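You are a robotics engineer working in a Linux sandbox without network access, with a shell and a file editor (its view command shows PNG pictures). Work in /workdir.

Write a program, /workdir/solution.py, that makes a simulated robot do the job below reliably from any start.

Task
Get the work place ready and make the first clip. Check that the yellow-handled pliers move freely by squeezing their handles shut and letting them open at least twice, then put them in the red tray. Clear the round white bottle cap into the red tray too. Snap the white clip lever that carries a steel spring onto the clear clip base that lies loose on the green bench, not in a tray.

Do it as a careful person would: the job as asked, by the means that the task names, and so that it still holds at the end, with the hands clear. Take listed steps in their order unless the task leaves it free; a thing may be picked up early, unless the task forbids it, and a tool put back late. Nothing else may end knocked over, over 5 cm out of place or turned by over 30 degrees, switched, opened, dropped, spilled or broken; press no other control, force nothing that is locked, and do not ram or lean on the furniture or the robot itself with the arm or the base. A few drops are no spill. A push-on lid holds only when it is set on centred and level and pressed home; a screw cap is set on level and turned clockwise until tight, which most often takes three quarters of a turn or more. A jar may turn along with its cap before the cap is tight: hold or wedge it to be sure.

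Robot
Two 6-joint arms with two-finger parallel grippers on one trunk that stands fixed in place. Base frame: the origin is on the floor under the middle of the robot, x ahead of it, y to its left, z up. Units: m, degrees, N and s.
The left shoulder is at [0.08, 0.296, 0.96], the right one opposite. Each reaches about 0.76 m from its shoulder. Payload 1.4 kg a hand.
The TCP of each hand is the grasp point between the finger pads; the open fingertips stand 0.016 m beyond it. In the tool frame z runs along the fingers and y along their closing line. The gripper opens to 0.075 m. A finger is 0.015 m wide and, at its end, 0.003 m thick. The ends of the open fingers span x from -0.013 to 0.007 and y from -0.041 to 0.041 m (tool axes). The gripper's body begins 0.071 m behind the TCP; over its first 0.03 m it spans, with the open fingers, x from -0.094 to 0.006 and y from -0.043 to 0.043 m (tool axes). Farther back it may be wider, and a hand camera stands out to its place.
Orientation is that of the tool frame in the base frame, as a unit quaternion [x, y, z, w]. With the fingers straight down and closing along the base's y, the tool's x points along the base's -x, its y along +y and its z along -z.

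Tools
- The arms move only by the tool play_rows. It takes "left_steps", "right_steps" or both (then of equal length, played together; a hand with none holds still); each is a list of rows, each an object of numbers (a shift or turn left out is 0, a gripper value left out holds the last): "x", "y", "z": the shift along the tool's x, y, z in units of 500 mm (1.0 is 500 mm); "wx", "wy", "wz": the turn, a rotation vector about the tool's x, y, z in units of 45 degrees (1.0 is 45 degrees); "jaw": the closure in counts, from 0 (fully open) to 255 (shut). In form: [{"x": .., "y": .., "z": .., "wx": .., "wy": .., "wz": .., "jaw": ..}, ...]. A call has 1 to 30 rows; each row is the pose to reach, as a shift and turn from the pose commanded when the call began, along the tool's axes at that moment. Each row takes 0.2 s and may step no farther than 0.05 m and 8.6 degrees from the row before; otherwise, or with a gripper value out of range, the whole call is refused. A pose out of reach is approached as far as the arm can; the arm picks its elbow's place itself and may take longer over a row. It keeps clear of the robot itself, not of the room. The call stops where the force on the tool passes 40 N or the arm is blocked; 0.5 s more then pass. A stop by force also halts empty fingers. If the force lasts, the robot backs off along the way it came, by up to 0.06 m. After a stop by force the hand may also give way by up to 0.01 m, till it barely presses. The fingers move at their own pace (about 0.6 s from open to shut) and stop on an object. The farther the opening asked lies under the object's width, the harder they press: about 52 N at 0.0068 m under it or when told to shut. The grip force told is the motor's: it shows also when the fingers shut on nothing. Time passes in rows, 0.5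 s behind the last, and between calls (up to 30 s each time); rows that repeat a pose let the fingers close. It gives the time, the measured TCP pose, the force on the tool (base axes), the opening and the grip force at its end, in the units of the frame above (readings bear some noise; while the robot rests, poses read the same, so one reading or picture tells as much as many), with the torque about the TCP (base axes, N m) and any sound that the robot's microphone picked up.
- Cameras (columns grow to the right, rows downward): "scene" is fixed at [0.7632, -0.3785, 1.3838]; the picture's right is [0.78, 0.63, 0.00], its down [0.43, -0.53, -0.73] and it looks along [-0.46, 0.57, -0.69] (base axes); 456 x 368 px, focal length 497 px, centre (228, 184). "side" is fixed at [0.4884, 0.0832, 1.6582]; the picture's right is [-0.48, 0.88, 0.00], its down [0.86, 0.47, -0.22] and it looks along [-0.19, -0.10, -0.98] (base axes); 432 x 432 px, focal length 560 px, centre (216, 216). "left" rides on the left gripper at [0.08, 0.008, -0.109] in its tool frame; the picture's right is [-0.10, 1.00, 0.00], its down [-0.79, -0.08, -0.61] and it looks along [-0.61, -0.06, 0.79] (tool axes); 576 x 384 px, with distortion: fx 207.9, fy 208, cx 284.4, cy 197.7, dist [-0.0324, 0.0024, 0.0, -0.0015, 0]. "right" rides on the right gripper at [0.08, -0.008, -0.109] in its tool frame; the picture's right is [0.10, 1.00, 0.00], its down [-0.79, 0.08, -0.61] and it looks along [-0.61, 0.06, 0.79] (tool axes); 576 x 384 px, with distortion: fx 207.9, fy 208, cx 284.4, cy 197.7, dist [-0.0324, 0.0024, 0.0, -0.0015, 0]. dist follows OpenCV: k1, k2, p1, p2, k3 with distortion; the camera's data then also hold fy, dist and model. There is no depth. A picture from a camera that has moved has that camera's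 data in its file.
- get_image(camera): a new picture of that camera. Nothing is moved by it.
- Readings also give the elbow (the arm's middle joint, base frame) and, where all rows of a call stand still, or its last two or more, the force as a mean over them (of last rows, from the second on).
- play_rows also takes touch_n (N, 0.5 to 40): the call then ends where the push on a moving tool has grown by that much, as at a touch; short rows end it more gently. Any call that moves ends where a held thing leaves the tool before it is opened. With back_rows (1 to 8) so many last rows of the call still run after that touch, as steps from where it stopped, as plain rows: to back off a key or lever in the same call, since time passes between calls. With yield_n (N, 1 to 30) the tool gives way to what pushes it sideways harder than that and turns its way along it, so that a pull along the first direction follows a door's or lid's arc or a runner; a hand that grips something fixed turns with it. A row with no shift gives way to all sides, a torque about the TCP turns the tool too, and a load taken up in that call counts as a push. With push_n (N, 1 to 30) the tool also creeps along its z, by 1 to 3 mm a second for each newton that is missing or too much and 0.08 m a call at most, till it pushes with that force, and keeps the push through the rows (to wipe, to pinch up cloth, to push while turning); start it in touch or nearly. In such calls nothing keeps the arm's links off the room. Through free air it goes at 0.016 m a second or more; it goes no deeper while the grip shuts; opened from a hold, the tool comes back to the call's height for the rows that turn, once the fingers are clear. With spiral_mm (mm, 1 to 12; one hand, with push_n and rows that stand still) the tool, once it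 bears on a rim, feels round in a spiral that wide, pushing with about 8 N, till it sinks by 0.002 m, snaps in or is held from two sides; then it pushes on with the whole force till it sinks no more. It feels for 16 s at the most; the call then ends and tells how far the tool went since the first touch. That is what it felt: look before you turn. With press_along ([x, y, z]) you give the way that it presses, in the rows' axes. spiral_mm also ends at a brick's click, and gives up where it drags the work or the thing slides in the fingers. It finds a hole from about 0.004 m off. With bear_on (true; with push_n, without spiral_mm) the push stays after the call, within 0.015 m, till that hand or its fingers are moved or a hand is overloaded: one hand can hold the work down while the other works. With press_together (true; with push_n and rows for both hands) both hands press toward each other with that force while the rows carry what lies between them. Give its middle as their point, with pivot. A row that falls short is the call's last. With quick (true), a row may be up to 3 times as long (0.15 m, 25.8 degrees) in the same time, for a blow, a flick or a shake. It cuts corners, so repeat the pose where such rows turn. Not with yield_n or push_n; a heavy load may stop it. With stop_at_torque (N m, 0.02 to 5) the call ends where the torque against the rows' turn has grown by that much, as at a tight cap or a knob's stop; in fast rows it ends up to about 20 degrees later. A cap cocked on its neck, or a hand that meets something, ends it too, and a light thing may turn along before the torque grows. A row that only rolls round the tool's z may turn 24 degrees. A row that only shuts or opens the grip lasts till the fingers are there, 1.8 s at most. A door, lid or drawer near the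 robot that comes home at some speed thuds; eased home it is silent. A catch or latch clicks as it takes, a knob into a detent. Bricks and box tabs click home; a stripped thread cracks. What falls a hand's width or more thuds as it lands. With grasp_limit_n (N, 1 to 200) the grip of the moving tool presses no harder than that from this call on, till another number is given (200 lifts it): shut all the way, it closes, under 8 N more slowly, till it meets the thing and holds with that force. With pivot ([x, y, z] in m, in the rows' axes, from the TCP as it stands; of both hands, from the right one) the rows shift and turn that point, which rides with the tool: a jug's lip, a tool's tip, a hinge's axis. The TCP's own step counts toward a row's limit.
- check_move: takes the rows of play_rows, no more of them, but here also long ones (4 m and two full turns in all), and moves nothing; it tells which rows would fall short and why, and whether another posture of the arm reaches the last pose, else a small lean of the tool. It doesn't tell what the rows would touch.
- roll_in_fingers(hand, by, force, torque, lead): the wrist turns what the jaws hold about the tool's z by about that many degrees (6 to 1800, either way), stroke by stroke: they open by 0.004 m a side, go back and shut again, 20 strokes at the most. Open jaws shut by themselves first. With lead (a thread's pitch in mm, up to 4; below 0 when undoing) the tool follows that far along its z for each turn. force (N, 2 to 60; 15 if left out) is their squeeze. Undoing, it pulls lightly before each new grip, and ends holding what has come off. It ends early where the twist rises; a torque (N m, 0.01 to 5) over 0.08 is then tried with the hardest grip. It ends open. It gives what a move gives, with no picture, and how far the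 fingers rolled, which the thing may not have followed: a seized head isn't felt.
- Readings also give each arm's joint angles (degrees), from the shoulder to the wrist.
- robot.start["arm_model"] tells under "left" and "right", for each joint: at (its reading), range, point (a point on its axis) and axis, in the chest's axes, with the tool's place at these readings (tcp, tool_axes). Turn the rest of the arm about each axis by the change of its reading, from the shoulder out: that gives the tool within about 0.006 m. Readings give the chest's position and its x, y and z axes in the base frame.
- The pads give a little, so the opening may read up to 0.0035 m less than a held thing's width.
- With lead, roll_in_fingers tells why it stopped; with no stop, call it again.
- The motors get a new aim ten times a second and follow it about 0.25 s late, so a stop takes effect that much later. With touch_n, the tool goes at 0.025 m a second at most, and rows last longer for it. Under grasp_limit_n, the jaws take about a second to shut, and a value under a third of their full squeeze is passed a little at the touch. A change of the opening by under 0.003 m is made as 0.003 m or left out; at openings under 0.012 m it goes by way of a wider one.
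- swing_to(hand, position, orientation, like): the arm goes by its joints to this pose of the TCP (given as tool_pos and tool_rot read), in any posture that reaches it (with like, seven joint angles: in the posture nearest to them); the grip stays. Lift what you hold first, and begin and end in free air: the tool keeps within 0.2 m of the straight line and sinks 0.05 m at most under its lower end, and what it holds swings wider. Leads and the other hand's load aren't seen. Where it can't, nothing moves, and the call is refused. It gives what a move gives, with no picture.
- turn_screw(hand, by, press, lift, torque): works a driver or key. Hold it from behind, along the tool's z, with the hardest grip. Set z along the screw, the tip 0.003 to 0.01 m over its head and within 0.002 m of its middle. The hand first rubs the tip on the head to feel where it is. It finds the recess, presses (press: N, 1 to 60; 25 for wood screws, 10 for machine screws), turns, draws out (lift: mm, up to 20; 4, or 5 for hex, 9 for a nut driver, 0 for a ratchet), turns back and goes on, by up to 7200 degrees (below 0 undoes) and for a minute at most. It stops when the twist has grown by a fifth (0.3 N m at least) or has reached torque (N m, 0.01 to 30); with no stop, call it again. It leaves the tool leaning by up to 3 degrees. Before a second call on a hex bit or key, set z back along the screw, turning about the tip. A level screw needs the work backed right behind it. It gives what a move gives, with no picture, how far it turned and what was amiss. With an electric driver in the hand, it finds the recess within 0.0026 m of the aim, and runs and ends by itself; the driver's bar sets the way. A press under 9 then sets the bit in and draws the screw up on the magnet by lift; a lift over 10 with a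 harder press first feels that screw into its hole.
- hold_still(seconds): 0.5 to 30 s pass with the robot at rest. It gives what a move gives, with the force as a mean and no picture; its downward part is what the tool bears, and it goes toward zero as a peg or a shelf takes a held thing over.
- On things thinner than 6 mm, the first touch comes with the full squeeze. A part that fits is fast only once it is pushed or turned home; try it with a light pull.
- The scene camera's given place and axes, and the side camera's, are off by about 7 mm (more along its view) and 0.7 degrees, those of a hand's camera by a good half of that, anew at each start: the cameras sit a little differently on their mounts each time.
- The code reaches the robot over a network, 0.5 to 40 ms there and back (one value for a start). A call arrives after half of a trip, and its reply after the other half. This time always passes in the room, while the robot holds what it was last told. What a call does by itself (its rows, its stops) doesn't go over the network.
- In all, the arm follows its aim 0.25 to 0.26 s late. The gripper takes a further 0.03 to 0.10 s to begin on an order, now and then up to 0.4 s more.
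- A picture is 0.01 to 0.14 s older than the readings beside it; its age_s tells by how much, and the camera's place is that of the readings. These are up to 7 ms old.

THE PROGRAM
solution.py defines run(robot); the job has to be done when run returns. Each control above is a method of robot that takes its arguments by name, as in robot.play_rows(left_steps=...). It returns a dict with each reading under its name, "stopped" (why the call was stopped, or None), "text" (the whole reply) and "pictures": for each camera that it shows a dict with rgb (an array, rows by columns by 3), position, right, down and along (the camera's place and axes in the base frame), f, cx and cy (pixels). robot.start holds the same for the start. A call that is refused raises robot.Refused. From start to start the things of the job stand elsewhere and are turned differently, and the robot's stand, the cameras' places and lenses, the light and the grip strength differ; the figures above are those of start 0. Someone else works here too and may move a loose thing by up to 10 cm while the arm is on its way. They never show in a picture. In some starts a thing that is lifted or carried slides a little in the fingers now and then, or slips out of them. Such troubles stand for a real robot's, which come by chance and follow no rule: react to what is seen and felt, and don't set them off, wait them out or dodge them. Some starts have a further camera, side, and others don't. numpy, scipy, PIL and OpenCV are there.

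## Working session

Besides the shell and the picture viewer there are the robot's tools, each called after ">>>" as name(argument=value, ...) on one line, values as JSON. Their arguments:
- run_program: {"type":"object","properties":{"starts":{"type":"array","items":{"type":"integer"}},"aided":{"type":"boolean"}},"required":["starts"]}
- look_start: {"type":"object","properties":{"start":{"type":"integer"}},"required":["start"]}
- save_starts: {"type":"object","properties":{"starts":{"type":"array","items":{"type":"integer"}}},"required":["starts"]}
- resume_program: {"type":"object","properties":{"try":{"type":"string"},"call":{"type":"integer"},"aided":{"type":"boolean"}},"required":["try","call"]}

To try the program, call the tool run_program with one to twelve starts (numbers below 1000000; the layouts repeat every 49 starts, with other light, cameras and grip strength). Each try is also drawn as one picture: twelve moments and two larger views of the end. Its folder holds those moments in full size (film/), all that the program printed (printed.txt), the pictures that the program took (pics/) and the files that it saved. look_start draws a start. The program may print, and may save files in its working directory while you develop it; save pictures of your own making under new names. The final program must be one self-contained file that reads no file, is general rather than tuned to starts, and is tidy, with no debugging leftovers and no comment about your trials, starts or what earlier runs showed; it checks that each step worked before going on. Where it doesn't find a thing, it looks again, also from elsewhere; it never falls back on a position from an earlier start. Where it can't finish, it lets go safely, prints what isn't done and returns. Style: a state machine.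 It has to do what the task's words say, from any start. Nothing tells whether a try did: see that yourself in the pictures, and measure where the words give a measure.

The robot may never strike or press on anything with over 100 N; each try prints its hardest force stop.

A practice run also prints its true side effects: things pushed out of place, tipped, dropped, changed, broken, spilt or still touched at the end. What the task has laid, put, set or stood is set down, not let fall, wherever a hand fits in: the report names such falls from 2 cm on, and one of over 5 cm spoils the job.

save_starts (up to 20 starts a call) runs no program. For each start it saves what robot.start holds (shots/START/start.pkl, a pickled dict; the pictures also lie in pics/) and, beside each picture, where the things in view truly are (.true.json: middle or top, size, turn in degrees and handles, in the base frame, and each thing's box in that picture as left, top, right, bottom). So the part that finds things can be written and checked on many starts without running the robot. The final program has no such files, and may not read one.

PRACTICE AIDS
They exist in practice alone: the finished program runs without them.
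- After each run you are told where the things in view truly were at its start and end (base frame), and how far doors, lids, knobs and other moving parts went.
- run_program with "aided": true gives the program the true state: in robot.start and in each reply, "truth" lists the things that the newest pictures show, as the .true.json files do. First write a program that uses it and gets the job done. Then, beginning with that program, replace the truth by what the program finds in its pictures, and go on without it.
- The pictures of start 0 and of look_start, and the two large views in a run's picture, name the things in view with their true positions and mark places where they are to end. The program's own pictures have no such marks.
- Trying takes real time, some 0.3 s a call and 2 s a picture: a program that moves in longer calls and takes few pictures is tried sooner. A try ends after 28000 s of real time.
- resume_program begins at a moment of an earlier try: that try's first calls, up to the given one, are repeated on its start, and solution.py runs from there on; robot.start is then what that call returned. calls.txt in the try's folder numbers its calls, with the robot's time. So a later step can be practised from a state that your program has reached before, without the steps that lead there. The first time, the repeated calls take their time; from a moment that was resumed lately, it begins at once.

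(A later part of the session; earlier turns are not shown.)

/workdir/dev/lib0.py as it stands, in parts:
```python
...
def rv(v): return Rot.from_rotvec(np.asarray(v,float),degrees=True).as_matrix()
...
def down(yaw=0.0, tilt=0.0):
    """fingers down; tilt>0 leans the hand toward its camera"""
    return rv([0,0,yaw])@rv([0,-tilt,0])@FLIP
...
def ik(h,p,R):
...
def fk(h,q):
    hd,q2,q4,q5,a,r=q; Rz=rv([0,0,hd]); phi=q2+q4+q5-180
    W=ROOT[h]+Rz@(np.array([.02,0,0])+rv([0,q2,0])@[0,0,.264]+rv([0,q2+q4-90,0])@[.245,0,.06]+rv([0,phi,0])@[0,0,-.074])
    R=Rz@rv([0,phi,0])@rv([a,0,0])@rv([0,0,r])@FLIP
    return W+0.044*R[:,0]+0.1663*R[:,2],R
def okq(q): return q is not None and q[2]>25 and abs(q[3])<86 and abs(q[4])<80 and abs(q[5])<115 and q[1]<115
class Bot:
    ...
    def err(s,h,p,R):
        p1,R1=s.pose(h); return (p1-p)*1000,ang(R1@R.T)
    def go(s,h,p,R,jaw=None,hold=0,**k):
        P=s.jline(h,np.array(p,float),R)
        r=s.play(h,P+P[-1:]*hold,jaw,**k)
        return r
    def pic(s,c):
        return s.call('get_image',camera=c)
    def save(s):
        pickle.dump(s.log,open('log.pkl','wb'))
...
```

View /workdir/dev/a.png

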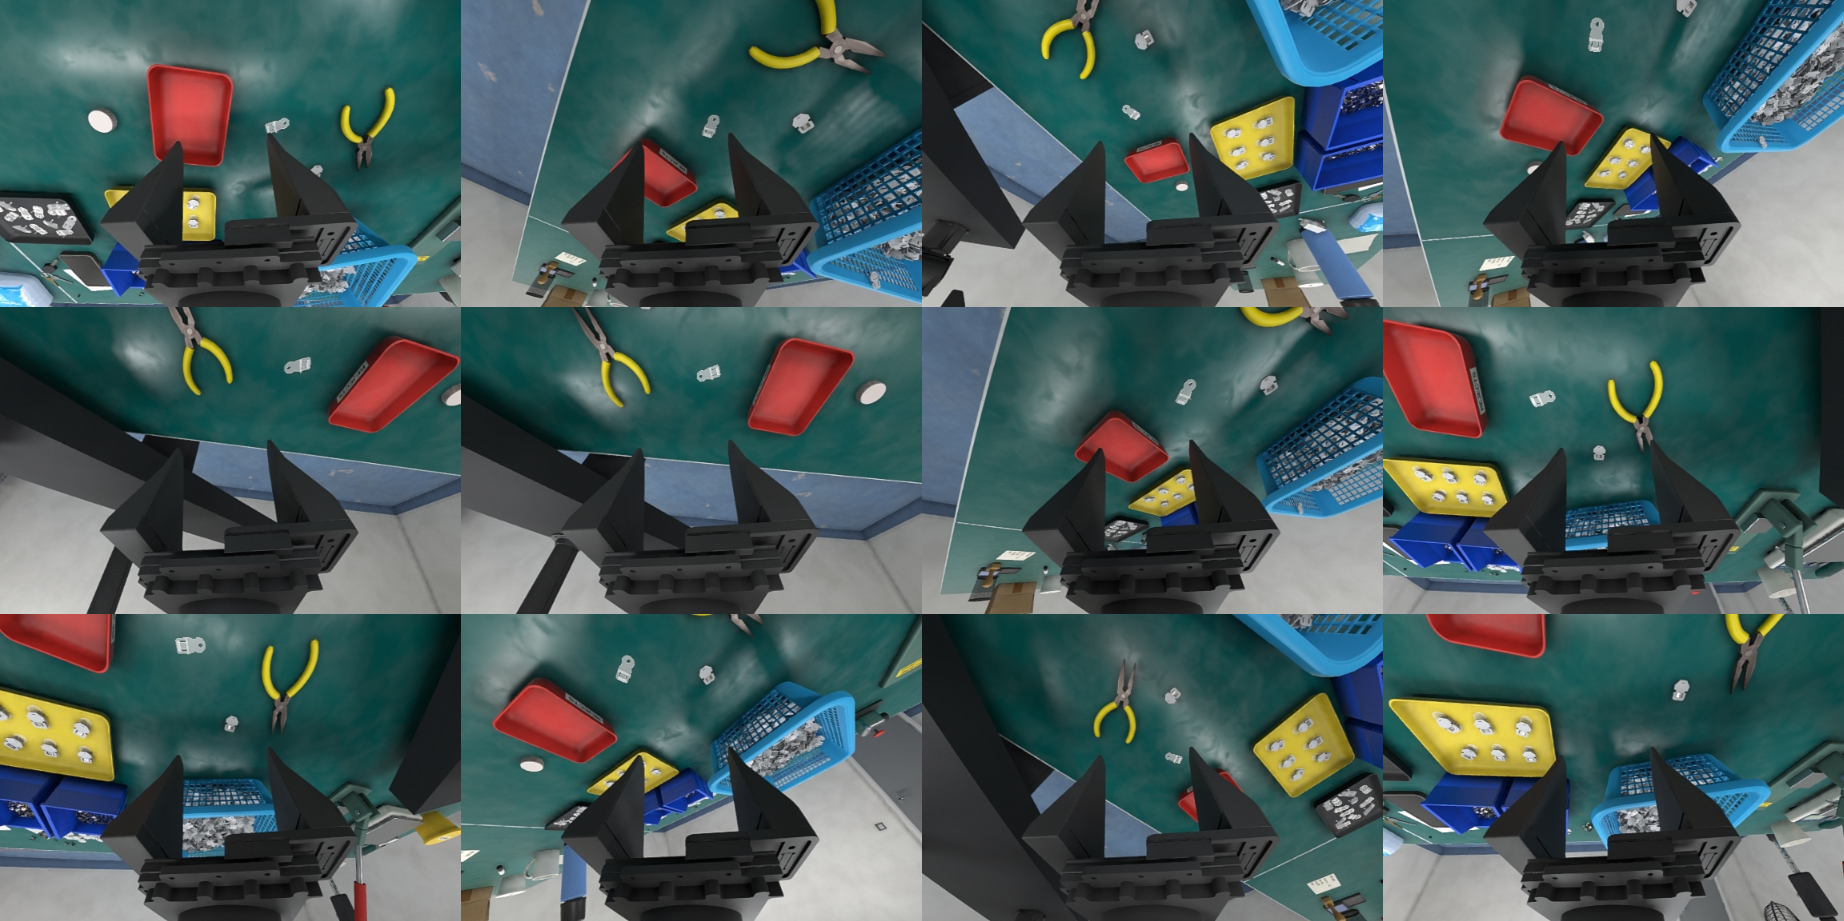

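```bash
cd /workdir; cat > dev/err1.py <<'E'
exec(open('/workdir/dev/lib0.py').read())
import sys
from scipy.optimize import least_squares
L=pickle.load(open(sys.argv[1]+'/log.pkl','rb')); h=sys.argv[2]
def camR(c): return np.array([c['right'],c['down'],c['along']]).T
def proj(c,P,R,t):
    q=(P-t)@R; x=q[:,0]/q[:,2]; y=q[:,1]/q[:,2]
    k1,k2,p1,p2,k3=c['dist']; r2=x*x+y*y; g=1+k1*r2+k2*r2*r2
    x,y=x*g+2*p1*x*y+p2*(r2+2*x*x),y*g+p1*(r2+2*y*y)+2*p2*x*y
    return np.c_[x*c['f']+c['cx'],y*c['fy']+c['cy']]
views=[]; T={}; prev=None
for n,k,r in L:
    if 'left_tool_pos' in r: prev=last if 'last' in dir() else r; last=r
    for t in r.get('truth',[]):
        if t['name'] in('white bottle cap','clear clip base','sprung white clip lever','finished spring clip'):
            T[tuple(t['centre'])]=t['name']
    if n=='get_image' and k['camera']==h: views.append((r['pictures'][h],last,prev))
X=np.array(list(T)); N=list(T.values()); X[[n=='white bottle cap' for n in N],2]=0.758
print(N)
blobs=[]
for c,_,_ in views:
    im=c['rgb'].astype(float); hsv=cv2.cvtColor(c['rgb'],cv2.COLOR_RGB2HSV)
    m=((hsv[...,1]<60)&(hsv[...,2]>95)).astype(np.uint8)
    m=cv2.morphologyEx(m,cv2.MORPH_CLOSE,np.ones((3,3)))
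    n,lab,st,ce=cv2.connectedComponentsWithStats(m)
    B=[]
    for i in range(1,n):
        x,y,w,hh,a=st[i]
        if not(25<a<2500) or x<2 or y<2 or x+w>574 or y+hh>382 or a<0.45*w*hh: continue
        ring=cv2.dilate((lab==i).astype(np.uint8),np.ones((7,7)))>0
        if (im[ring].max(1)<55).sum()>3 and ((hsv[...,1][ring]<60)&(hsv[...,2][ring]<60)).sum()>3: continue
        B.append(ce[i])
    blobs.append(np.array(B).reshape(-1,2))
def qof(r): return ik(h,np.array(r[h+'_tool_pos']),Rot.from_quat(r[h+'_tool_rot']).as_matrix())
Q=[qof(r) for c,r,_ in views]
def torques(q):
    hd,q2,q4,q5,a,r=q; phi=q2+q4+q5-180
    x1=.264*np.sin(np.radians(q2)); x2=(rv([0,q2+q4-90,0])@[.245,0,.06])[0]; x3=-.13*np.sin(np.radians(phi))*np.cos(np.radians(a))
    return np.array([0,x1*1.4+x2*1.2+x3,x2*1.2+x3,x3,-.1*np.sin(np.radians(a)),0])/.5
def model(x,i,mode):
    c=views[i][0]; q=Q[i]; p0,R0=fk(h,q)
    Rm=R0.T@camR(c); tm=R0.T@(c['position']-p0)
    dq=x[:6]*('j' in mode)+x[12:18]*torques(q)*('g' in mode)+x[18:24]*np.sign(q-qof(views[i][2]))*('b' in mode)
    p,R=fk(h,q+dq)
    if 's' in mode: p=p+x[24:27]/1000
    if 'w' in mode: R=rv(x[27:30])@R
    return R@rv(x[6:9])@Rm, p+R@(tm+x[9:12]/1000)
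sig=np.r_[[3]*6,[4]*3,[10]*3,[2]*6,[.5]*6,[5]*3,[2]*3]
def match(x,X,mode,thr):
    M=[]
    for i,(c,_,_) in enumerate(views):
        if not len(blobs[i]): continue
        R,t=model(x,i,mode); U=proj(c,X,R,t)
        for j,u in enumerate(U):
            d=np.linalg.norm(blobs[i]-u,axis=1)
            if d.min()<thr and (thr<10 or N[j][0]!='f') and ((X[j]-t)@R)[2]>0: M.append((i,j,blobs[i][d.argmin()]))
    return M
def fit(x,M,mode):
    I=np.array([m[0] for m in M]); J=np.array([m[1] for m in M]); U=np.array([m[2] for m in M])
    def f(z):
        XX=X+z[30:].reshape(-1,3)/1000; o=np.zeros((len(M),2))
        for i in set(I): o[I==i]=proj(views[i][0],XX[J[I==i]],*model(z,i,mode))-U[I==i]
        return np.r_[o.ravel(),z[:30]/sig*.5,z[30:]/1.0*.5]
    r=least_squares(f,x,loss='soft_l1'); e=np.linalg.norm(r.fun[:2*len(M)].reshape(-1,2),axis=1)
    return r.x,e
x=np.zeros(30+X.size)
for thr in (25,8,5):
    M=match(x,X,'jg',thr); x,e=fit(x,M,'jg'); print(len(M),np.median(e))
for mode in ['','s','sw','j','js','jg','jgs','jgb','jgbsw']:
    z,e=fit(x,M,mode); print(mode,'med %.2f p90 %.2f'%(np.median(e),np.percentile(e,90)),'j',z[:6],'mount',z[6:9],z[9:12],'\n   g',z[12:18],'b',z[18:24],'s',z[24:30])
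E
python3 dev/err1.py runs/005_start3 left
```

```text
['white bottle cap', 'clear clip base', 'sprung white clip lever', 'finished spring clip', 'finished spring clip', 'finished spring clip', 'finished spring clip', 'finished spring clip']
50 1.1163367412611547
137 0.7323511376775236
117 0.8475034060033012
 med 2.55 p90 4.44 j [-0.  0. -0.  0. -0.  0.] mount [-1.47 -0.17  5.87] [ 1.72 10.62  0.68] 
   g [ 0.  0.  0. -0. -0.  0.] b [-0. -0.  0. -0. -0.  0.] s [-0.  0.  0.  0.  0. -0.]
s med 2.51 p90 4.52 j [ 0.  0. -0.  0. -0.  0.] mount [-1.44 -0.02  6.16] [ 1.33 10.99  0.84] 
   g [ 0.  0. -0. -0. -0.  0.] b [-0. -0. -0. -0.  0.  0.] s [-6.99  7.08  1.2   0.   -0.   -0.  ]
sw med 1.39 p90 2.42 j [0. 0. 0. 0. 0. 0.] mount [-0.92  0.22  3.35] [ 1.19 10.61  2.26] 
   g [-0.  0.  0.  0.  0. -0.] b [-0. -0.  0.  0. -0. -0.] s [-10.09  -2.78   3.5    4.85  -0.8   -3.16]
j med 0.95 p90 1.81 j [-1.33 -0.67  0.74  1.47  2.73 -5.87] mount [-0.    0.21 -0.05] [0.29 4.16 0.06] 
   g [-0.  0.  0.  0. -0.  0.] b [ 0. -0.  0.  0.  0.  0.] s [ 0. -0. -0. -0. -0. -0.]
js med 0.90 p90 1.66 j [-2.11  0.52 -0.19  2.87  2.46 -5.39] mount [0.   0.1  0.38] [-1.23  5.17 -1.94] 
   g [-0. -0.  0. -0.  0.  0.] b [ 0. -0.  0. -0. -0. -0.] s [13.33  4.31  3.81  0.    0.    0.  ]
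jg med 0.85 p90 1.92 j [-1.36 -0.48  3.12  1.16  2.83 -4.87] mount [0.13 0.12 0.97] [0.48 6.89 1.89] 
   g [ 0.   -0.08 -4.09  8.46 -0.96  0.  ] b [ 0.  0. -0. -0. -0. -0.] s [ 0. -0. -0.  0. -0. -0.]
jgs med 0.69 p90 1.87 j [-1.89 -2.45  3.79  2.74  2.62 -4.66] mount [0.19 0.11 1.26] [-2.22  7.7   0.13] 
   g [ 0.    1.35 -4.69  7.88 -0.42 -0.  ] b [-0.  0.  0.  0.  0. -0.] s [15.36  0.14 -3.09 -0.    0.   -0.  ]
jgb med 0.60 p90 0.99 j [-1.08  0.91  0.75  1.68  2.64 -4.31] mount [0.08 0.03 1.8 ] [-0.92  7.84  0.93] 
   g [-0.   -0.4  -2.19  6.38 -1.3  -0.  ] b [-0.16 -0.06  0.   -0.01 -0.13  0.02] s [ 0. -0. -0.  0. -0.  0.]
jgbsw med 0.48 p90 0.93 j [-1.74  0.1   0.47  3.14  2.59 -4.68] mount [0.14 0.04 1.85] [-2.44  7.57  0.64] 
   g [-0.    0.11 -2.29  5.86 -0.98  0.  ] b [-0.14 -0.07  0.   -0.01 -0.12  0.  ] s [ 8.85  2.28 -4.67 -0.07 -0.39  0.69]
```

```bash
cd /workdir; cat > dev/e3.py <<'E'
def run(robot):
    b=Bot(robot); h='left'
    try:
        b.go('right',*fk('right',[-10,0,90,90,0,0]))
        lev=np.array([0.416,0.161,0.754]); base=np.array([0.419,0.057,0.753])
        cam=np.array([.08,.008,-.109])
        for X,yaws in ((base,(-23,-68,-113,-145,22,67)),(lev,(-135,-90,-45,0))):
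          for yaw in yaws:
            for tilt,back,hh in ((-5,0.0,.155),(25,.05,.11)):
                R=down(yaw,tilt); c=X+rv([0,0,yaw])@[-back,0,hh]
                p=c-R@cam
                if not okq(ik(h,p,R)): print('skip',yaw,tilt); continue
                b.go(h,p+[0,0,.05],R); b.go(h,p,R,hold=1); print(yaw,tilt,p*1000,*b.err(h,p,R)); b.pic(h)
                b.go(h,p+[0,0,.05],R)
    finally:
        b.save()
E
cat dev/lib0.py dev/e3.py > solution.py
```

```text
(no output)
```

>>> run_program(starts=[3])

```text
start 3: the program crashed; ended at 24 s after 25 calls; force stops 0; side effects: none; picture: runs/006_start3/film.png
truly, at the start (base frame, m): pliers handle middle [0.347, 0.143, 0.755], turned to -0.0 degrees (shut 0.0, open 18.0); long-nose pliers middle [0.325, 0.157, 0.755], turned -109.0 degrees; reject tray top [0.491, -0.026, 0.754], turned -140.0 degrees; white bottle cap middle [0.576, -0.099, 0.755], turned -50.0 degrees; clear clip base middle [0.419, 0.057, 0.753], turned 157.0 degrees; sprung white clip lever middle [0.416, 0.161, 0.754], turned -135.0 degrees; red reject tray middle [0.491, -0.026, 0.764], turned -140.0 degrees; press lever middle [0.277, 0.531, 0.911], turned to -0.0 degrees (shut 0.0, open 42.0); small blue basket middle [0.548, 0.371, 0.801], turned 151.0 degrees; clip thumb lever middle [0.601, 0.073, 0.758], turned to -0.0 degrees (shut 0.0, open 8.0); spring press middle [0.281, 0.536, 0.789], turned 135.0 degrees; clip thumb lever middle [0.638, 0.107, 0.758], turned to -0.0 degrees (shut 0.0, open 8.0); finished spring clip middle [0.636, 0.105, 0.757], turned -132.0 degrees
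truly, at the end (base frame, m): pliers handle middle [0.347, 0.143, 0.755], turned to -0.0 degrees (shut 0.0, open 18.0); long-nose pliers middle [0.325, 0.157, 0.755], turned -109.0 degrees; reject tray top [0.491, -0.026, 0.754], turned -140.0 degrees; white bottle cap middle [0.576, -0.099, 0.755], turned -50.0 degrees; clear clip base middle [0.419, 0.057, 0.753], turned 157.0 degrees; red reject tray middle [0.491, -0.026, 0.764], turned -140.0 degrees; sprung white clip lever middle [0.416, 0.161, 0.754], turned -135.0 degrees; clip thumb lever middle [0.601, 0.073, 0.758], turned to -0.0 degrees (shut 0.0, open 8.0); clip thumb lever middle [0.635, 0.039, 0.758], turned to -0.0 degrees (shut 0.0, open 8.0); finished spring clip middle [0.634, 0.037, 0.757], turned -127.0 degrees; clip thumb lever middle [0.638, 0.107, 0.758], turned to -0.0 degrees (shut 0.0, open 8.0); finished spring clip middle [0.636, 0.105, 0.757], turned -132.0 degrees; yellow parts tray middle [0.653, 0.059, 0.759], turned 135.0 degrees; clip thumb lever middle [0.666, 0.009, 0.758], turned to -0.0 degrees (shut 0.0, open 8.0); clip thumb lever middle [0.67, 0.075, 0.758], turned to -0.0 degrees (shut 0.0, open 8.0); clip thumb lever middle [0.7, 0.045, 0.758], turned to -0.0 degrees (shut 0.0, open 8.0)
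truly, parts that move: pliers handle turns from 0 (shut) to 18 (open) degrees: -0 at the start, -0 to -0 on the way, -0 at the end; press lever turns from 0 (shut) to 42 (open) degrees: -0 at the start, -0 to -0 on the way, -0 at the end; clip thumb lever turns from 0 (shut) to 8 (open) degrees: -0 at the start, -0 to -0 on the way, -0 at the end; clip thumb lever turns from 0 (shut) to 8 (open) degrees: -0 at the start, -0 to -0 on the way, -0 at the end; clip thumb lever turns from 0 (shut) to 8 (open) degrees: -0 at the start, -0 to -0 on the way, -0 at the end; clip thumb lever turns from 0 (shut) to 8 (open) degrees: -0 at the start, -0 to -0 on the way, -0 at the end; clip thumb lever turns from 0 (shut) to 8 (open) degrees: -0 at the start, -0 to -0 on the way, -0 at the end; clip thumb lever turns from 0 (shut) to 8 (open) degrees: -0 at the start, -0 to -0 on the way, -0 at the end
   !! None ['right hand out of reach, approached as far as the arm can: row 6 (row 6: joint 4 at its end (1 is at the shoulder); short by 0.012 m and 1.0 degrees)']
skip -23 -5
-23 25 [478.99  22.84 798.02] [ 2.11 -0.14 10.28] [-0.86 -0.52  0.27]
skip -68 -5
-68 25 [437.27  -9.57 798.02] [ 4.63 -0.63  9.18] [-0.19 -0.71  0.62]
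-113 -5 [384.21  -4.49 792.44] [ 1.89 -3.21  6.46] [-0.97 -0.46  0.54]
-113 25 [384.84  -2.99 798.02] [ 1.96 -2.21  5.58] [-0.09 -0.82  0.03]
-145 -5 [356.91  23.29 792.44] [ 2.29 -2.19  6.46] [-0.6  -0.13  0.54]
-145 25 [358.24  24.22 798.02] [ 1.86 -2.02  5.98] [-0.03 -1.05  0.01]
Traceback (most recent call last):
  File "solution.py", line 88, in run
    b.go(h,p+[0,0,.05],R); b.go(h,p,R,hold=1); print(yaw,tilt,p*1000,*b.err(h,p,R)); b.pic(h)
    ~~~~^^^^^^^^^^^^^^^^^
  File "solution.py", line 66, in go
    P=s.jline(h,np.array(p,float),R)
  File "solution.py", line 60, in jline
    P=[fk(h,q0+(q1-q0)*i/n) for i in range(n+1)]
                ~~^~~
TypeError: unsupported operand type(s) for -: 'NoneType' and 'float'
```

```bash
cd /workdir; cat > dev/e3.py <<'E'
def run(robot):
    b=Bot(robot); h='left'
    try:
        b.go('right',*fk('right',[-10,10,90,80,0,0]))
        lev=np.array([0.416,0.161,0.754]); base=np.array([0.419,0.057,0.753])
        cam=np.array([.08,.008,-.109])
        for X,yaws in ((base,(-23,-68,22,67)),(lev,(-130,-90,-45,0,45))):
          for yaw in yaws:
            for tilt,back,hh in ((0,0.03,.142),(30,.06,.095)):
                R=down(yaw,tilt); c=X+rv([0,0,yaw])@[-back,0,hh]
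                if yaw==45 and X is lev: c=X+rv([0,0,yaw])@[-.09,0,hh]
                p=c-R@cam
                if not (okq(ik(h,p,R)) and okq(ik(h,p+[0,0,.04],R))): print('skip',yaw,tilt); continue
                b.go(h,p+[0,0,.04],R); b.go(h,p,R,hold=1); print(yaw,tilt,p*1000,*b.err(h,p,R)); b.pic(h)
                b.go(h,p+[0,0,.04],R)
    finally:
        b.save()
E
cat dev/lib0.py dev/e3.py > solution.py
```

```text
(no output)
```

>>> run_program(starts=[3], aided=true)

```text
start 3: the program ran to its end; ended at 64 s after 69 calls; force stops 1, the hardest at 40 N; side effects: none; picture: runs/007_start3/film.png
truly, at the start (base frame, m): pliers handle middle [0.347, 0.143, 0.755], turned to -0.0 degrees (shut 0.0, open 18.0); long-nose pliers middle [0.325, 0.157, 0.755], turned -109.0 degrees; reject tray top [0.491, -0.026, 0.754], turned -140.0 degrees; white bottle cap middle [0.576, -0.099, 0.755], turned -50.0 degrees; clear clip base middle [0.419, 0.057, 0.753], turned 157.0 degrees; sprung white clip lever middle [0.416, 0.161, 0.754], turned -135.0 degrees; red reject tray middle [0.491, -0.026, 0.764], turned -140.0 degrees; press lever middle [0.277, 0.531, 0.911], turned to -0.0 degrees (shut 0.0, open 42.0); small blue basket middle [0.548, 0.371, 0.801], turned 151.0 degrees; clip thumb lever middle [0.601, 0.073, 0.758], turned to -0.0 degrees (shut 0.0, open 8.0); spring press middle [0.281, 0.536, 0.789], turned 135.0 degrees; clip thumb lever middle [0.638, 0.107, 0.758], turned to -0.0 degrees (shut 0.0, open 8.0); finished spring clip middle [0.636, 0.105, 0.757], turned -132.0 degrees
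truly, at the end (base frame, m): pliers handle middle [0.347, 0.143, 0.755], turned to -0.0 degrees (shut 0.0, open 18.0); long-nose pliers middle [0.325, 0.157, 0.755], turned -109.0 degrees; reject tray top [0.491, -0.025, 0.754], turned -140.0 degrees; white bottle cap middle [0.576, -0.099, 0.755], turned -50.0 degrees; clear clip base middle [0.419, 0.057, 0.753], turned 157.0 degrees; steel clip spring middle [0.42, 0.165, 0.754], turned -135.0 degrees; sprung white clip lever middle [0.416, 0.161, 0.754], turned -135.0 degrees; clip thumb lever middle [0.601, 0.073, 0.758], turned to -0.0 degrees (shut 0.0, open 8.0); finished spring clip middle [0.599, 0.072, 0.757], turned -159.0 degrees; small blue basket middle [0.548, 0.371, 0.801], turned 151.0 degrees; clip thumb lever middle [0.638, 0.107, 0.758], turned to -0.0 degrees (shut 0.0, open 8.0); finished spring clip middle [0.636, 0.105, 0.757], turned -132.0 degrees; red reject tray middle [0.491, -0.025, 0.764], turned -140.0 degrees; clip thumb lever middle [0.635, 0.039, 0.758], turned to -0.0 degrees (shut 0.0, open 8.0); finished spring clip middle [0.634, 0.037, 0.757], turned -127.0 degrees; yellow parts tray middle [0.653, 0.059, 0.759], turned 135.0 degrees
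truly, parts that move: pliers handle turns from 0 (shut) to 18 (open) degrees: -0 at the start, -0 to -0 on the way, -0 at the end; press lever turns from 0 (shut) to 42 (open) degrees: -0 at the start, -0 to -0 on the way, -0 at the end; clip thumb lever turns from 0 (shut) to 8 (open) degrees: -0 at the start, -0 to -0 on the way, -0 at the end; clip thumb lever turns from 0 (shut) to 8 (open) degrees: -0 at the start, -0 to -0 on the way, -0 at the end; clip thumb lever turns from 0 (shut) to 8 (open) degrees: -0 at the start, -0 to -0 on the way, -0 at the end; clip thumb lever turns from 0 (shut) to 8 (open) degrees: -0 at the start, -0 to -0 on the way, -0 at the end; clip thumb lever turns from 0 (shut) to 8 (open) degrees: -0 at the start, -0 to -0 on the way, -0 at the end; clip thumb lever turns from 0 (shut) to 8 (open) degrees: -0 at the start, -0 to -0 on the way, -0 at the end
skip -23 0
-23 30 [474.59  24.71 793.6 ] [ 1.41 -0.41  8.  ] [-0.8  -0.24  0.35]
-68 0 [430.31   7.64 786.  ] [ 4.39 -1.54  6.7 ] [-0.35 -0.73  0.43]
-68 30 [435.48  -5.13 793.6 ] [ 2.52 -3.47  9.  ] [-0.36 -1.12 -0.03]
22 0 [468.36  68.31 786.  ] [ 1.44 -2.51  7.6 ] [-0.57 -0.69 -0.57]
22 30 [481.13  73.48 793.6 ] [ 5.07 -1.98 10.6 ] [-0.77 -0.74  0.07]
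67 0 [445.9  99.9 786. ] [ 3.  -2.2  6.3] [-0.04 -0.98 -0.57]
67 30 [451.29 112.59 793.6 ] [ 1.71 -1.89  5.9 ] [-0.64 -0.26 -0.14]
-130 0 [377.73 127.84 787.  ] [ 4.37 -0.64  3.4 ] [-0.38 -0.81  0.16]
-130 30 [368.87 117.28 794.6 ] [ 0.93 -0.58  3.1 ] [ 0.26 -0.73  0.  ]
-90 0 [408. 111. 787.] [ 4.  -1.5  5.5] [-0.65 -0.32 -0.08]
-90 30 [408.    97.22 794.6 ] [ 4.6  -2.32  6.  ] [-0.08 -0.94 -0.08]
-45 0 [445.7  119.99 787.  ] [ 1.7  -0.69  4.8 ] [-0.62 -0.61 -0.03]
-45 30 [455.44 110.24 794.6 ] [ 3.76 -3.84  5.9 ] [-0.16 -0.92  0.15]
   !! stopped in row 2 (left hand): the force on the tool passed its limit at 40 N (the readings are from after the stop); the commanded pose is now the measured one []
0 0 [466. 153. 787.] [ 3.2 -4.3 33.1] [-0.69 -1.15 -0.92]
0 30 [479.78 153.   794.6 ] [ 4.32 -1.8   8.  ] [-0.36 -0.74  0.02]
45 0 [414.59 148.27 787.  ] [ 4.41 -0.97 11.4 ] [ 0.23 -1.15 -0.44]
45 30 [445.54 179.23 794.6 ] [3.06 0.37 4.  ] [-0.51 -0.33  0.01]
```

```bash
cd /workdir; cat > dev/close.py <<'E'
exec(open('/workdir/dev/lib0.py').read())
def camR(c): return np.array([c['right'],c['down'],c['along']]).T
def proj(c,P,R,t):
    q=(P-t)@R; x=q[:,0]/q[:,2]; y=q[:,1]/q[:,2]
    k1,k2,p1,p2,k3=c['dist']; r2=x*x+y*y; g=1+k1*r2+k2*r2*r2
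    x,y=x*g+2*p1*x*y+p2*(r2+2*x*x),y*g+p1*(r2+2*y*y)+2*p2*x*y
    return np.c_[x*c['f']+c['cx'],y*c['fy']+c['cy']]
def corr(c,r):
    h='left'; q=ik(h,np.array(r[h+'_tool_pos']),Rot.from_quat(r[h+'_tool_rot']).as_matrix()); p0,R0=fk(h,q)
    Rm=R0.T@camR(c); tm=R0.T@(c['position']-p0)
    p,R=fk(h,q+[-1.33,-0.67,0.74,1.47,2.73,-5.87])
    return R@rv([0,.21,-.05])@Rm,p+R@(tm+[.0003,.0042,0])
V=[]
for d in ['006_start3','007_start3']:
    for n,k,r in pickle.load(open(f'runs/{d}/log.pkl','rb')):
        if 'left_tool_pos' in r: last=r
        if n=='get_image': V.append((r['pictures']['left'],*corr(r['pictures']['left'],last)))
if __name__=='__main__':
  for name,X,yaw,vs in (('b',np.array([.419,.057,.752]),157,V[:13]),('l',np.array([.416,.161,.755]),-135,V[13:])):
    ims=[]
    for c,R,t in vs[-12:]:
        g=np.linspace(-.022,.022,440); gx,gy=np.meshgrid(g,-g)
        P=X+np.c_[gx.ravel(),gy.ravel(),0*gx.ravel()]@rv([0,0,yaw]).T
        U=proj(c,P,R,t).reshape(440,440,2).astype(np.float32)
        im=cv2.remap(c['rgb'],U[...,0],U[...,1],cv2.INTER_CUBIC)
        v=(t-X)@rv([0,0,yaw]); cv2.putText(im,str(np.round(v*1000)),(5,20),0,.6,(255,255,0),1)
        ims.append(im)
    while len(ims)%4: ims.append(ims[0]*0)
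    cv2.imwrite(f'dev/{name}.png',np.vstack([np.hstack(ims[i:i+4]) for i in range(0,len(ims),4)])[...,::-1])
E
python3 dev/close.py
```

```text
(no output)
```

View /workdir/dev/b.png

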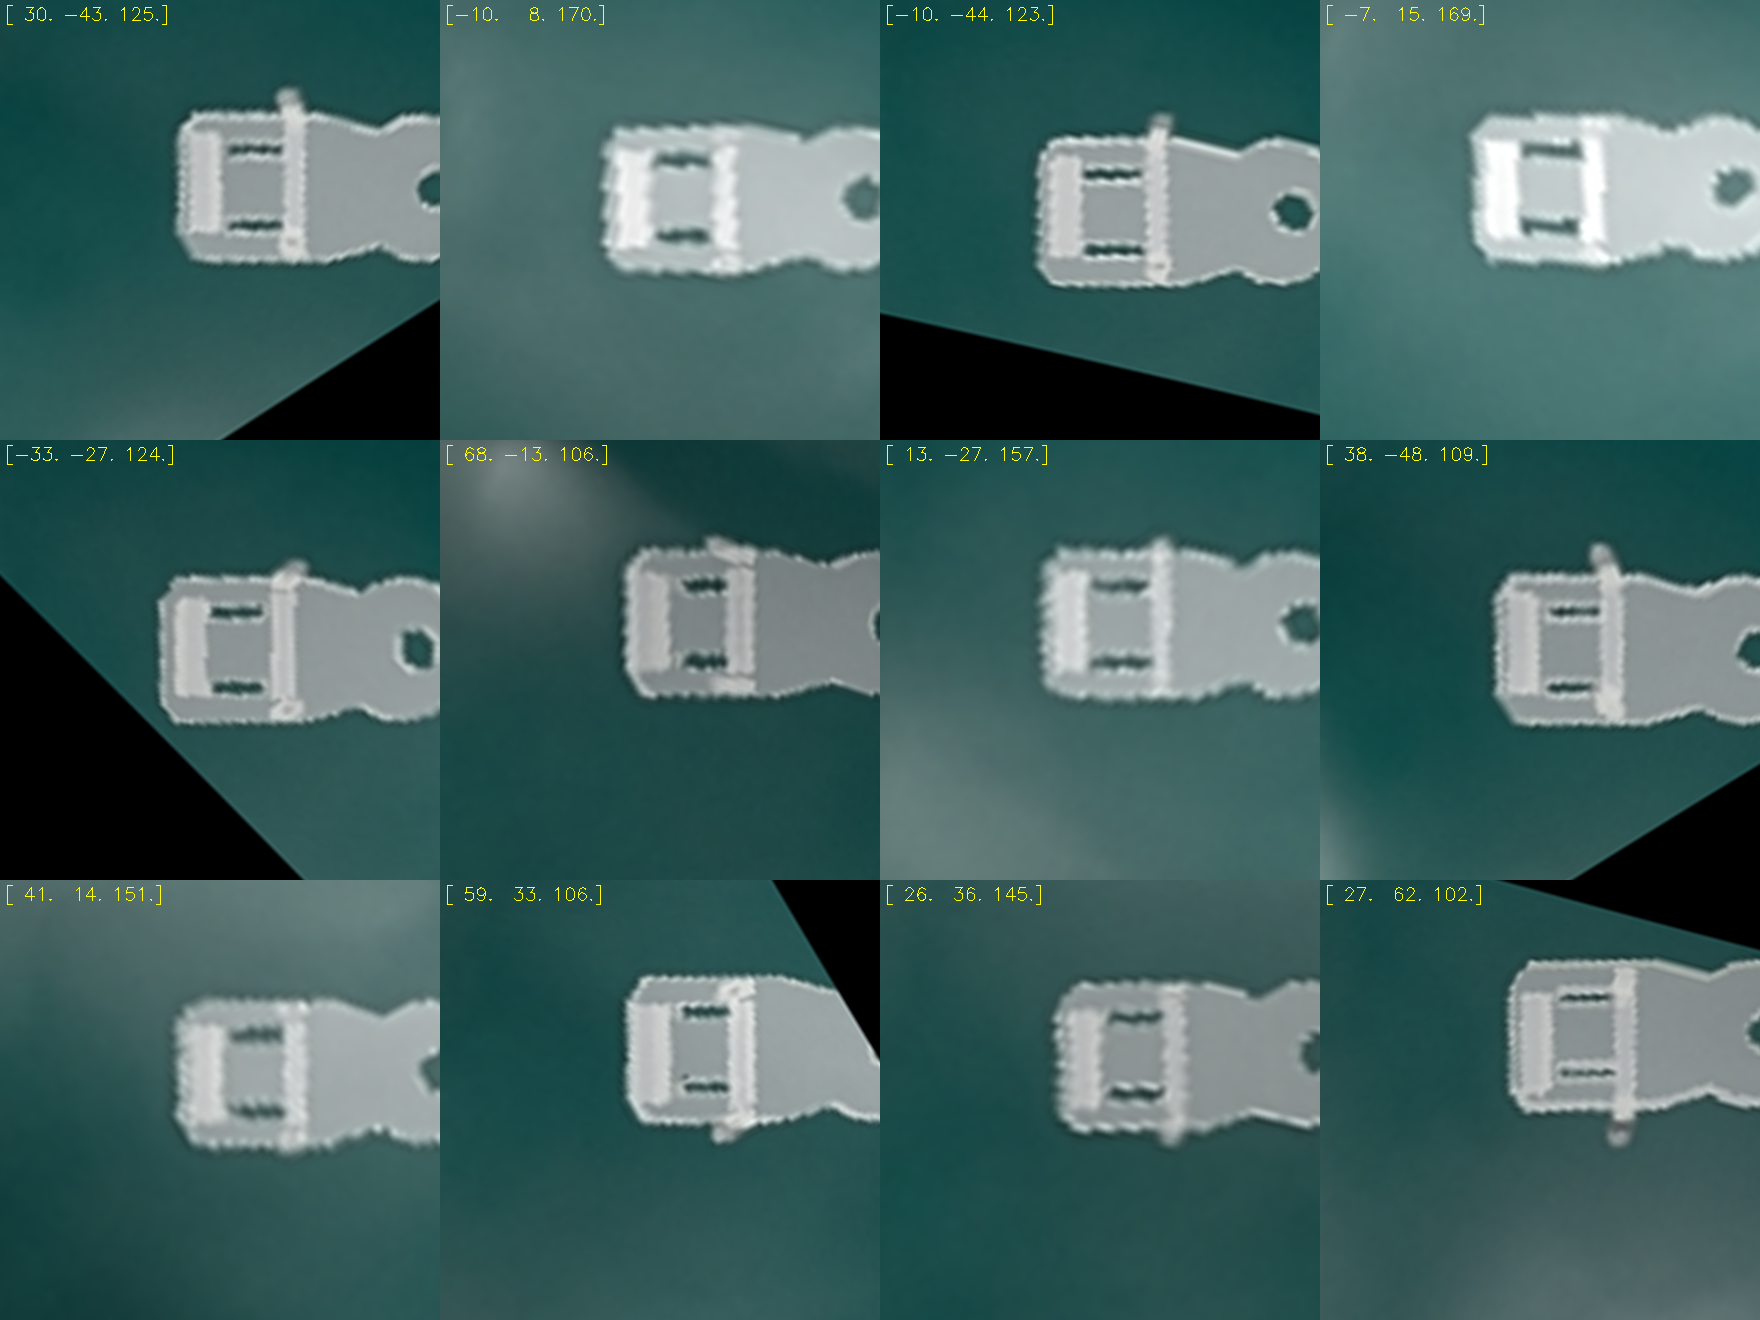

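View /workdir/dev/l.png

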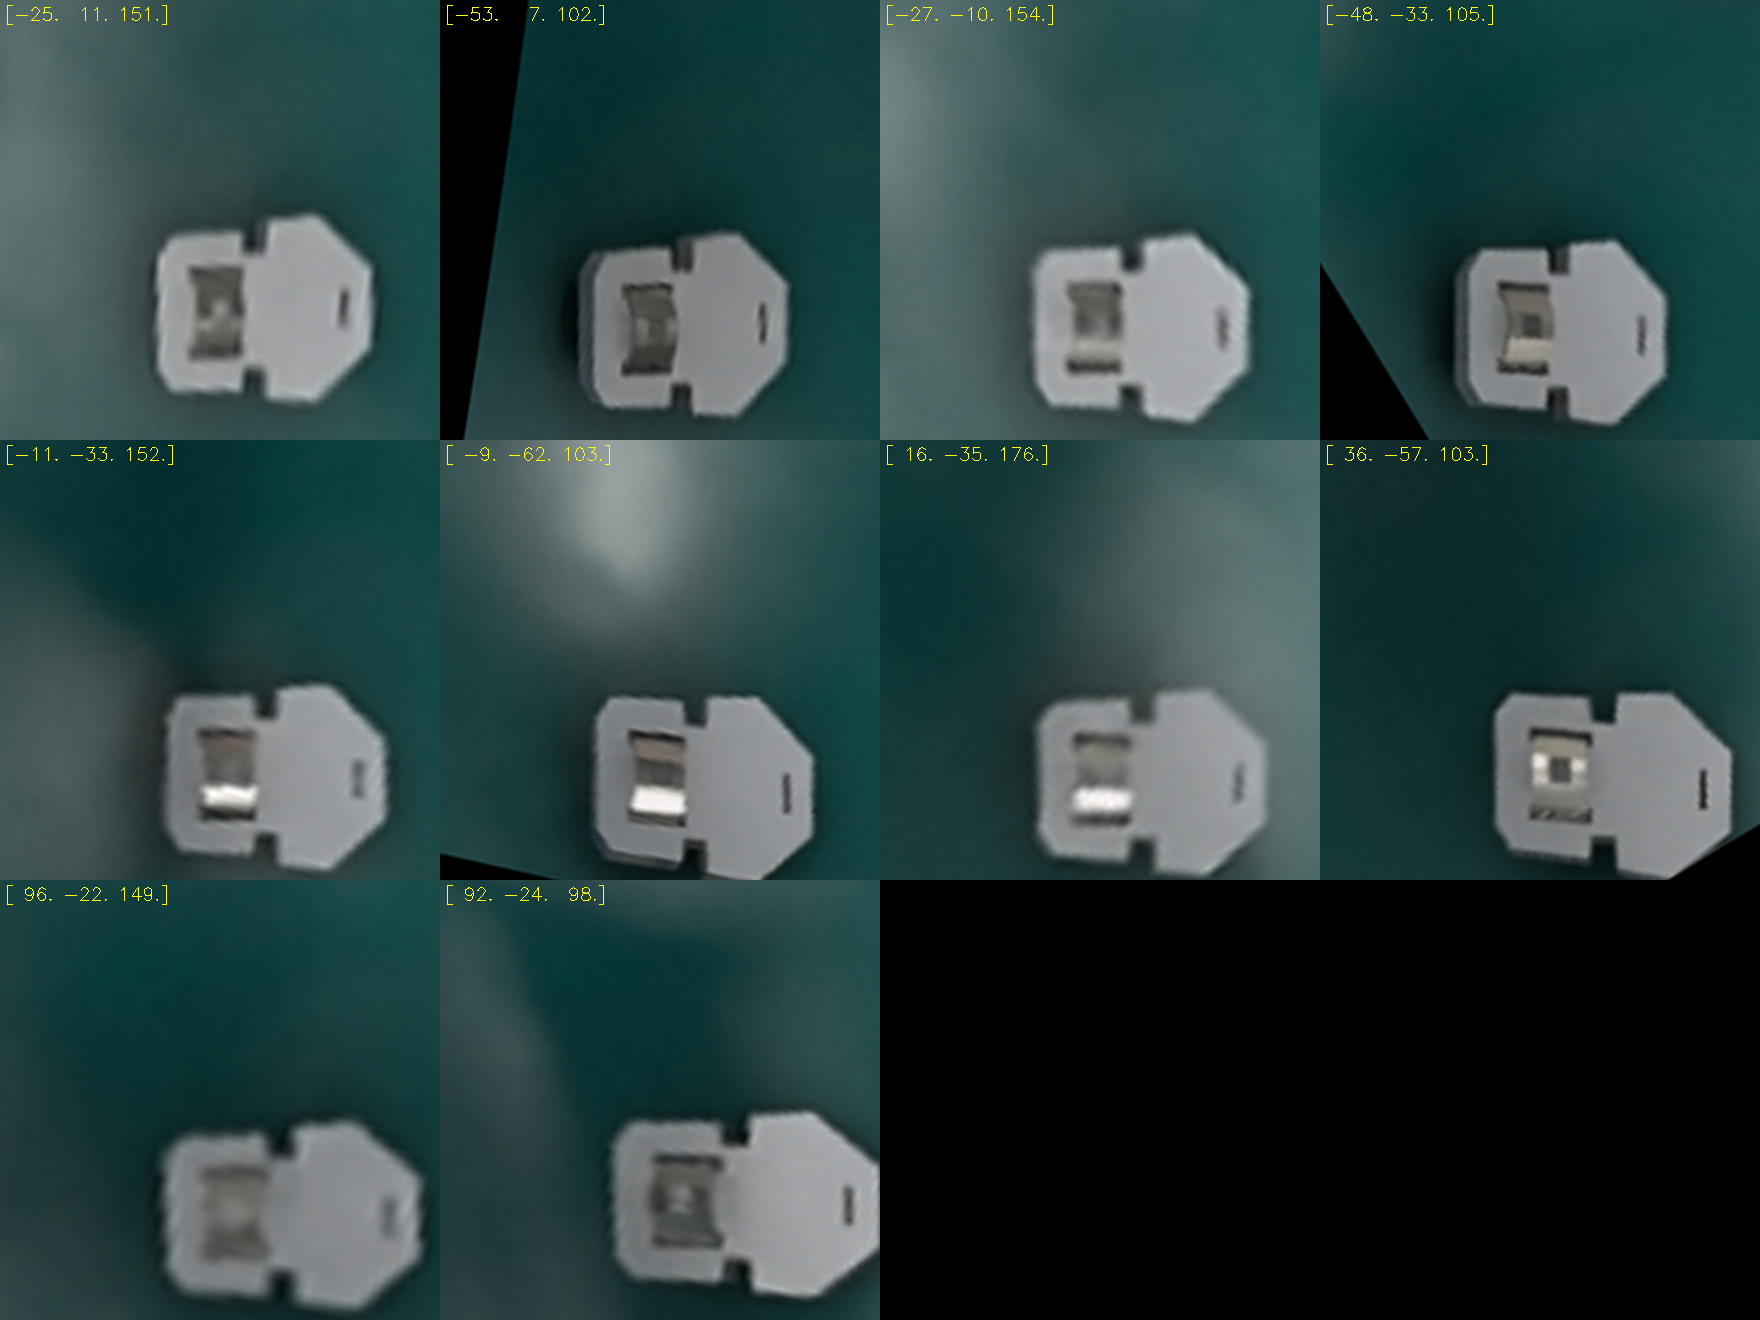

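```bash
cd /workdir; cat > dev/seat.py <<'E'
import json,glob,numpy as np
S=set()
for f in glob.glob('shots/*/pics/*.true.json'):
    T=json.load(open(f))['things']
    for c in T:
        if c['name']=='finished spring clip':
            for l in T:
                if l['name']=='clip thumb lever' and np.linalg.norm(np.subtract(l['centre'],c['centre']))<.008:
                    S.add((tuple(c['centre']),c['yaw'],tuple(l['centre']),tuple(l['pivot']),tuple(l['axis'])))
o=[]
for c,y,l,p,a in S:
    y=np.radians(y); M=np.array([[np.cos(y),np.sin(y),0],[-np.sin(y),np.cos(y),0],[0,0,1]])
    o.append(np.r_[M@np.subtract(l,c),M@np.subtract(p,c)]*1000)
    
o=np.array(o); print(len(o),o.mean(0),o.std(0), M@a)
S=set()
for f in glob.glob('shots/*/pics/*.true.json'):
    T={t['name']:t for t in json.load(open(f))['things']}
    if 'pliers handle' in T and 'long-nose pliers' in T:
        c=T['long-nose pliers']; l=T['pliers handle']; S.add((tuple(c['centre']),c['yaw'],tuple(l['centre']),tuple(l['pivot']),tuple(l['handles'][0])))
o=[]
for c,y,l,p,a in S:
    y=np.radians(y); M=np.array([[np.cos(y),np.sin(y),0],[-np.sin(y),np.cos(y),0],[0,0,1]])
    o.append(np.r_[M@np.subtract(l,p),M@np.subtract(c,p),M@np.subtract(a,p)]*1000)
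o=np.array(o); print(len(o),o.mean(0).round(1),o.std(0).round(1))
names={}
for f in glob.glob('shots/*/pics/*.true.json'):
    for t in json.load(open(f))['things']: names.setdefault(t['name'],t)
for n,t in names.items(): print(n,t.get('size'),t.get('foot_top_z'))
E
python3 dev/seat.py
cat > dev/pl.py <<'E'
exec(open('/workdir/dev/close.py').read().split("V=[]")[0])
V=[]
for n,k,r in pickle.load(open('runs/005_start3/log.pkl','rb')):
    if 'left_tool_pos' in r: last=r
    if n=='get_image': V.append((r['pictures']['left'],*corr(r['pictures']['left'],last)))
ims=[]
X=np.array([.335-.010,.1715+.004,.755]); yaw=-109
for c,R,t in V:
    U=proj(c,X+np.array([[-.06,0,0],[.07,-.03,0],[.07,.03,0]])@rv([0,0,yaw]).T,R,t)
    if U[:,1].min()<3 or U[:,1].max()>190 or U[:,0].min()<3 or U[:,0].max()>570: continue
    gx,gy=np.meshgrid(np.arange(-.07,.09,.00025),-np.arange(-.05,.05,.00025))
    P=X+np.c_[gx.ravel(),gy.ravel(),0*gx.ravel()]@rv([0,0,yaw]).T
    U=proj(c,P,R,t).reshape(*gx.shape,2).astype(np.float32)
    im=cv2.remap(c['rgb'],U[...,0],U[...,1],cv2.INTER_CUBIC)
    v=(t-X)@rv([0,0,yaw]); cv2.putText(im,str(np.round(v*1000)),(5,20),0,.6,(255,255,0),1); ims.append(im)
print(len(ims))
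cv2.imwrite('dev/a.png',np.hstack(ims[:3])[...,::-1])
E
python3 dev/pl.py
```

```text
12 [-2.93243518 -0.13941648  1.         -4.10077006 -0.19607745  0.        ] [3.18455640e-01 4.43440698e-01 2.22044605e-16 3.55024543e-01
 4.31118029e-01 0.00000000e+00] [0.00316001 1.00284097 0.        ]
49 [ 20.4  11.3   0.   14.3 -13.8   0.   43.7  24.    0. ] [0.4 0.4 0.  0.4 0.4 0.  0.4 0.4 0. ]
pliers handle None None
long-nose pliers [0.12, 0.047, 0.01] [0.75, 0.76]
reject tray [0.096, 0.071] None
white bottle cap [0.029, 0.028, 0.011] [0.75, 0.761]
clear clip base [0.031, 0.014, 0.007] [0.75, 0.757]
sprung white clip lever [0.022, 0.018, 0.002] [0.75, 0.757]
red reject tray [0.11, 0.085, 0.028] [0.75, 0.778]
press lever None None
small blue basket [0.25, 0.33, 0.102] [0.75, 0.851]
clip thumb lever None None
spring press [0.09, 0.245, 0.078] [0.75, 0.828]
finished spring clip [0.031, 0.014, 0.007] [0.754, 0.761]
yellow parts tray [0.17, 0.125, 0.018] [0.75, 0.768]
counter key None None
counter reset knob None None
piece counter [0.08, 0.08, 0.054] [0.75, 0.804]
parts scale [0.19, 0.24, 0.053] [0.75, 0.803]
scale tare key None None
white weighing cup [0.092, 0.09, 0.075] [0.75, 0.825]
4
```

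View /workdir/dev/a.png

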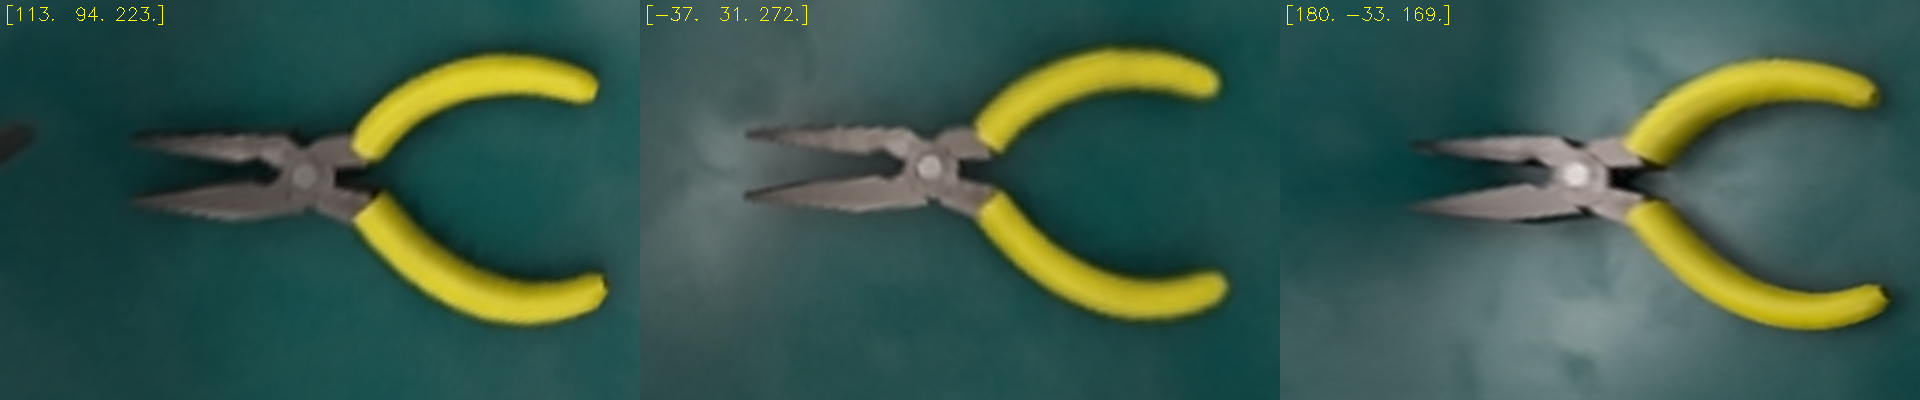

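```bash
cd /workdir; cat > dev/e4.py <<'E'
def run(robot):
    b=Bot(robot)
    try:
        b.go('right',*fk('right',[20,10,90,60,0,0]))
        p=np.array([.38,.03,.87])
        b.go('left',p,down(-45),jaw=194,hold=3)
        for back,dz in ((.09,.03),(.06,.03),(.045,.02)):
            q=p-back*np.array([.707,.707,0])+[0,0,dz]
            b.go('right',q,down(45,50),hold=1); b.pic('right')
        b.pic('left')
        for j in (0,64,128,255):
            r=b.go('left',p,down(-45),jaw=j,hold=3); print(j,r['left_finger_gap']); b.pic('left')
        b.go('right',p-.13*np.array([.707,.707,0])+[0,0,.03],down(45,50),hold=1)
        b.go('left',p,down(-135),jaw=0,hold=3); b.pic('right')
        b.go('left',p,down(-135),jaw=194,hold=3); b.pic('right'); b.pic('scene')
    finally:
        b.save()
E
cat dev/lib0.py dev/e4.py > solution.py
```

```text
(no output)
```

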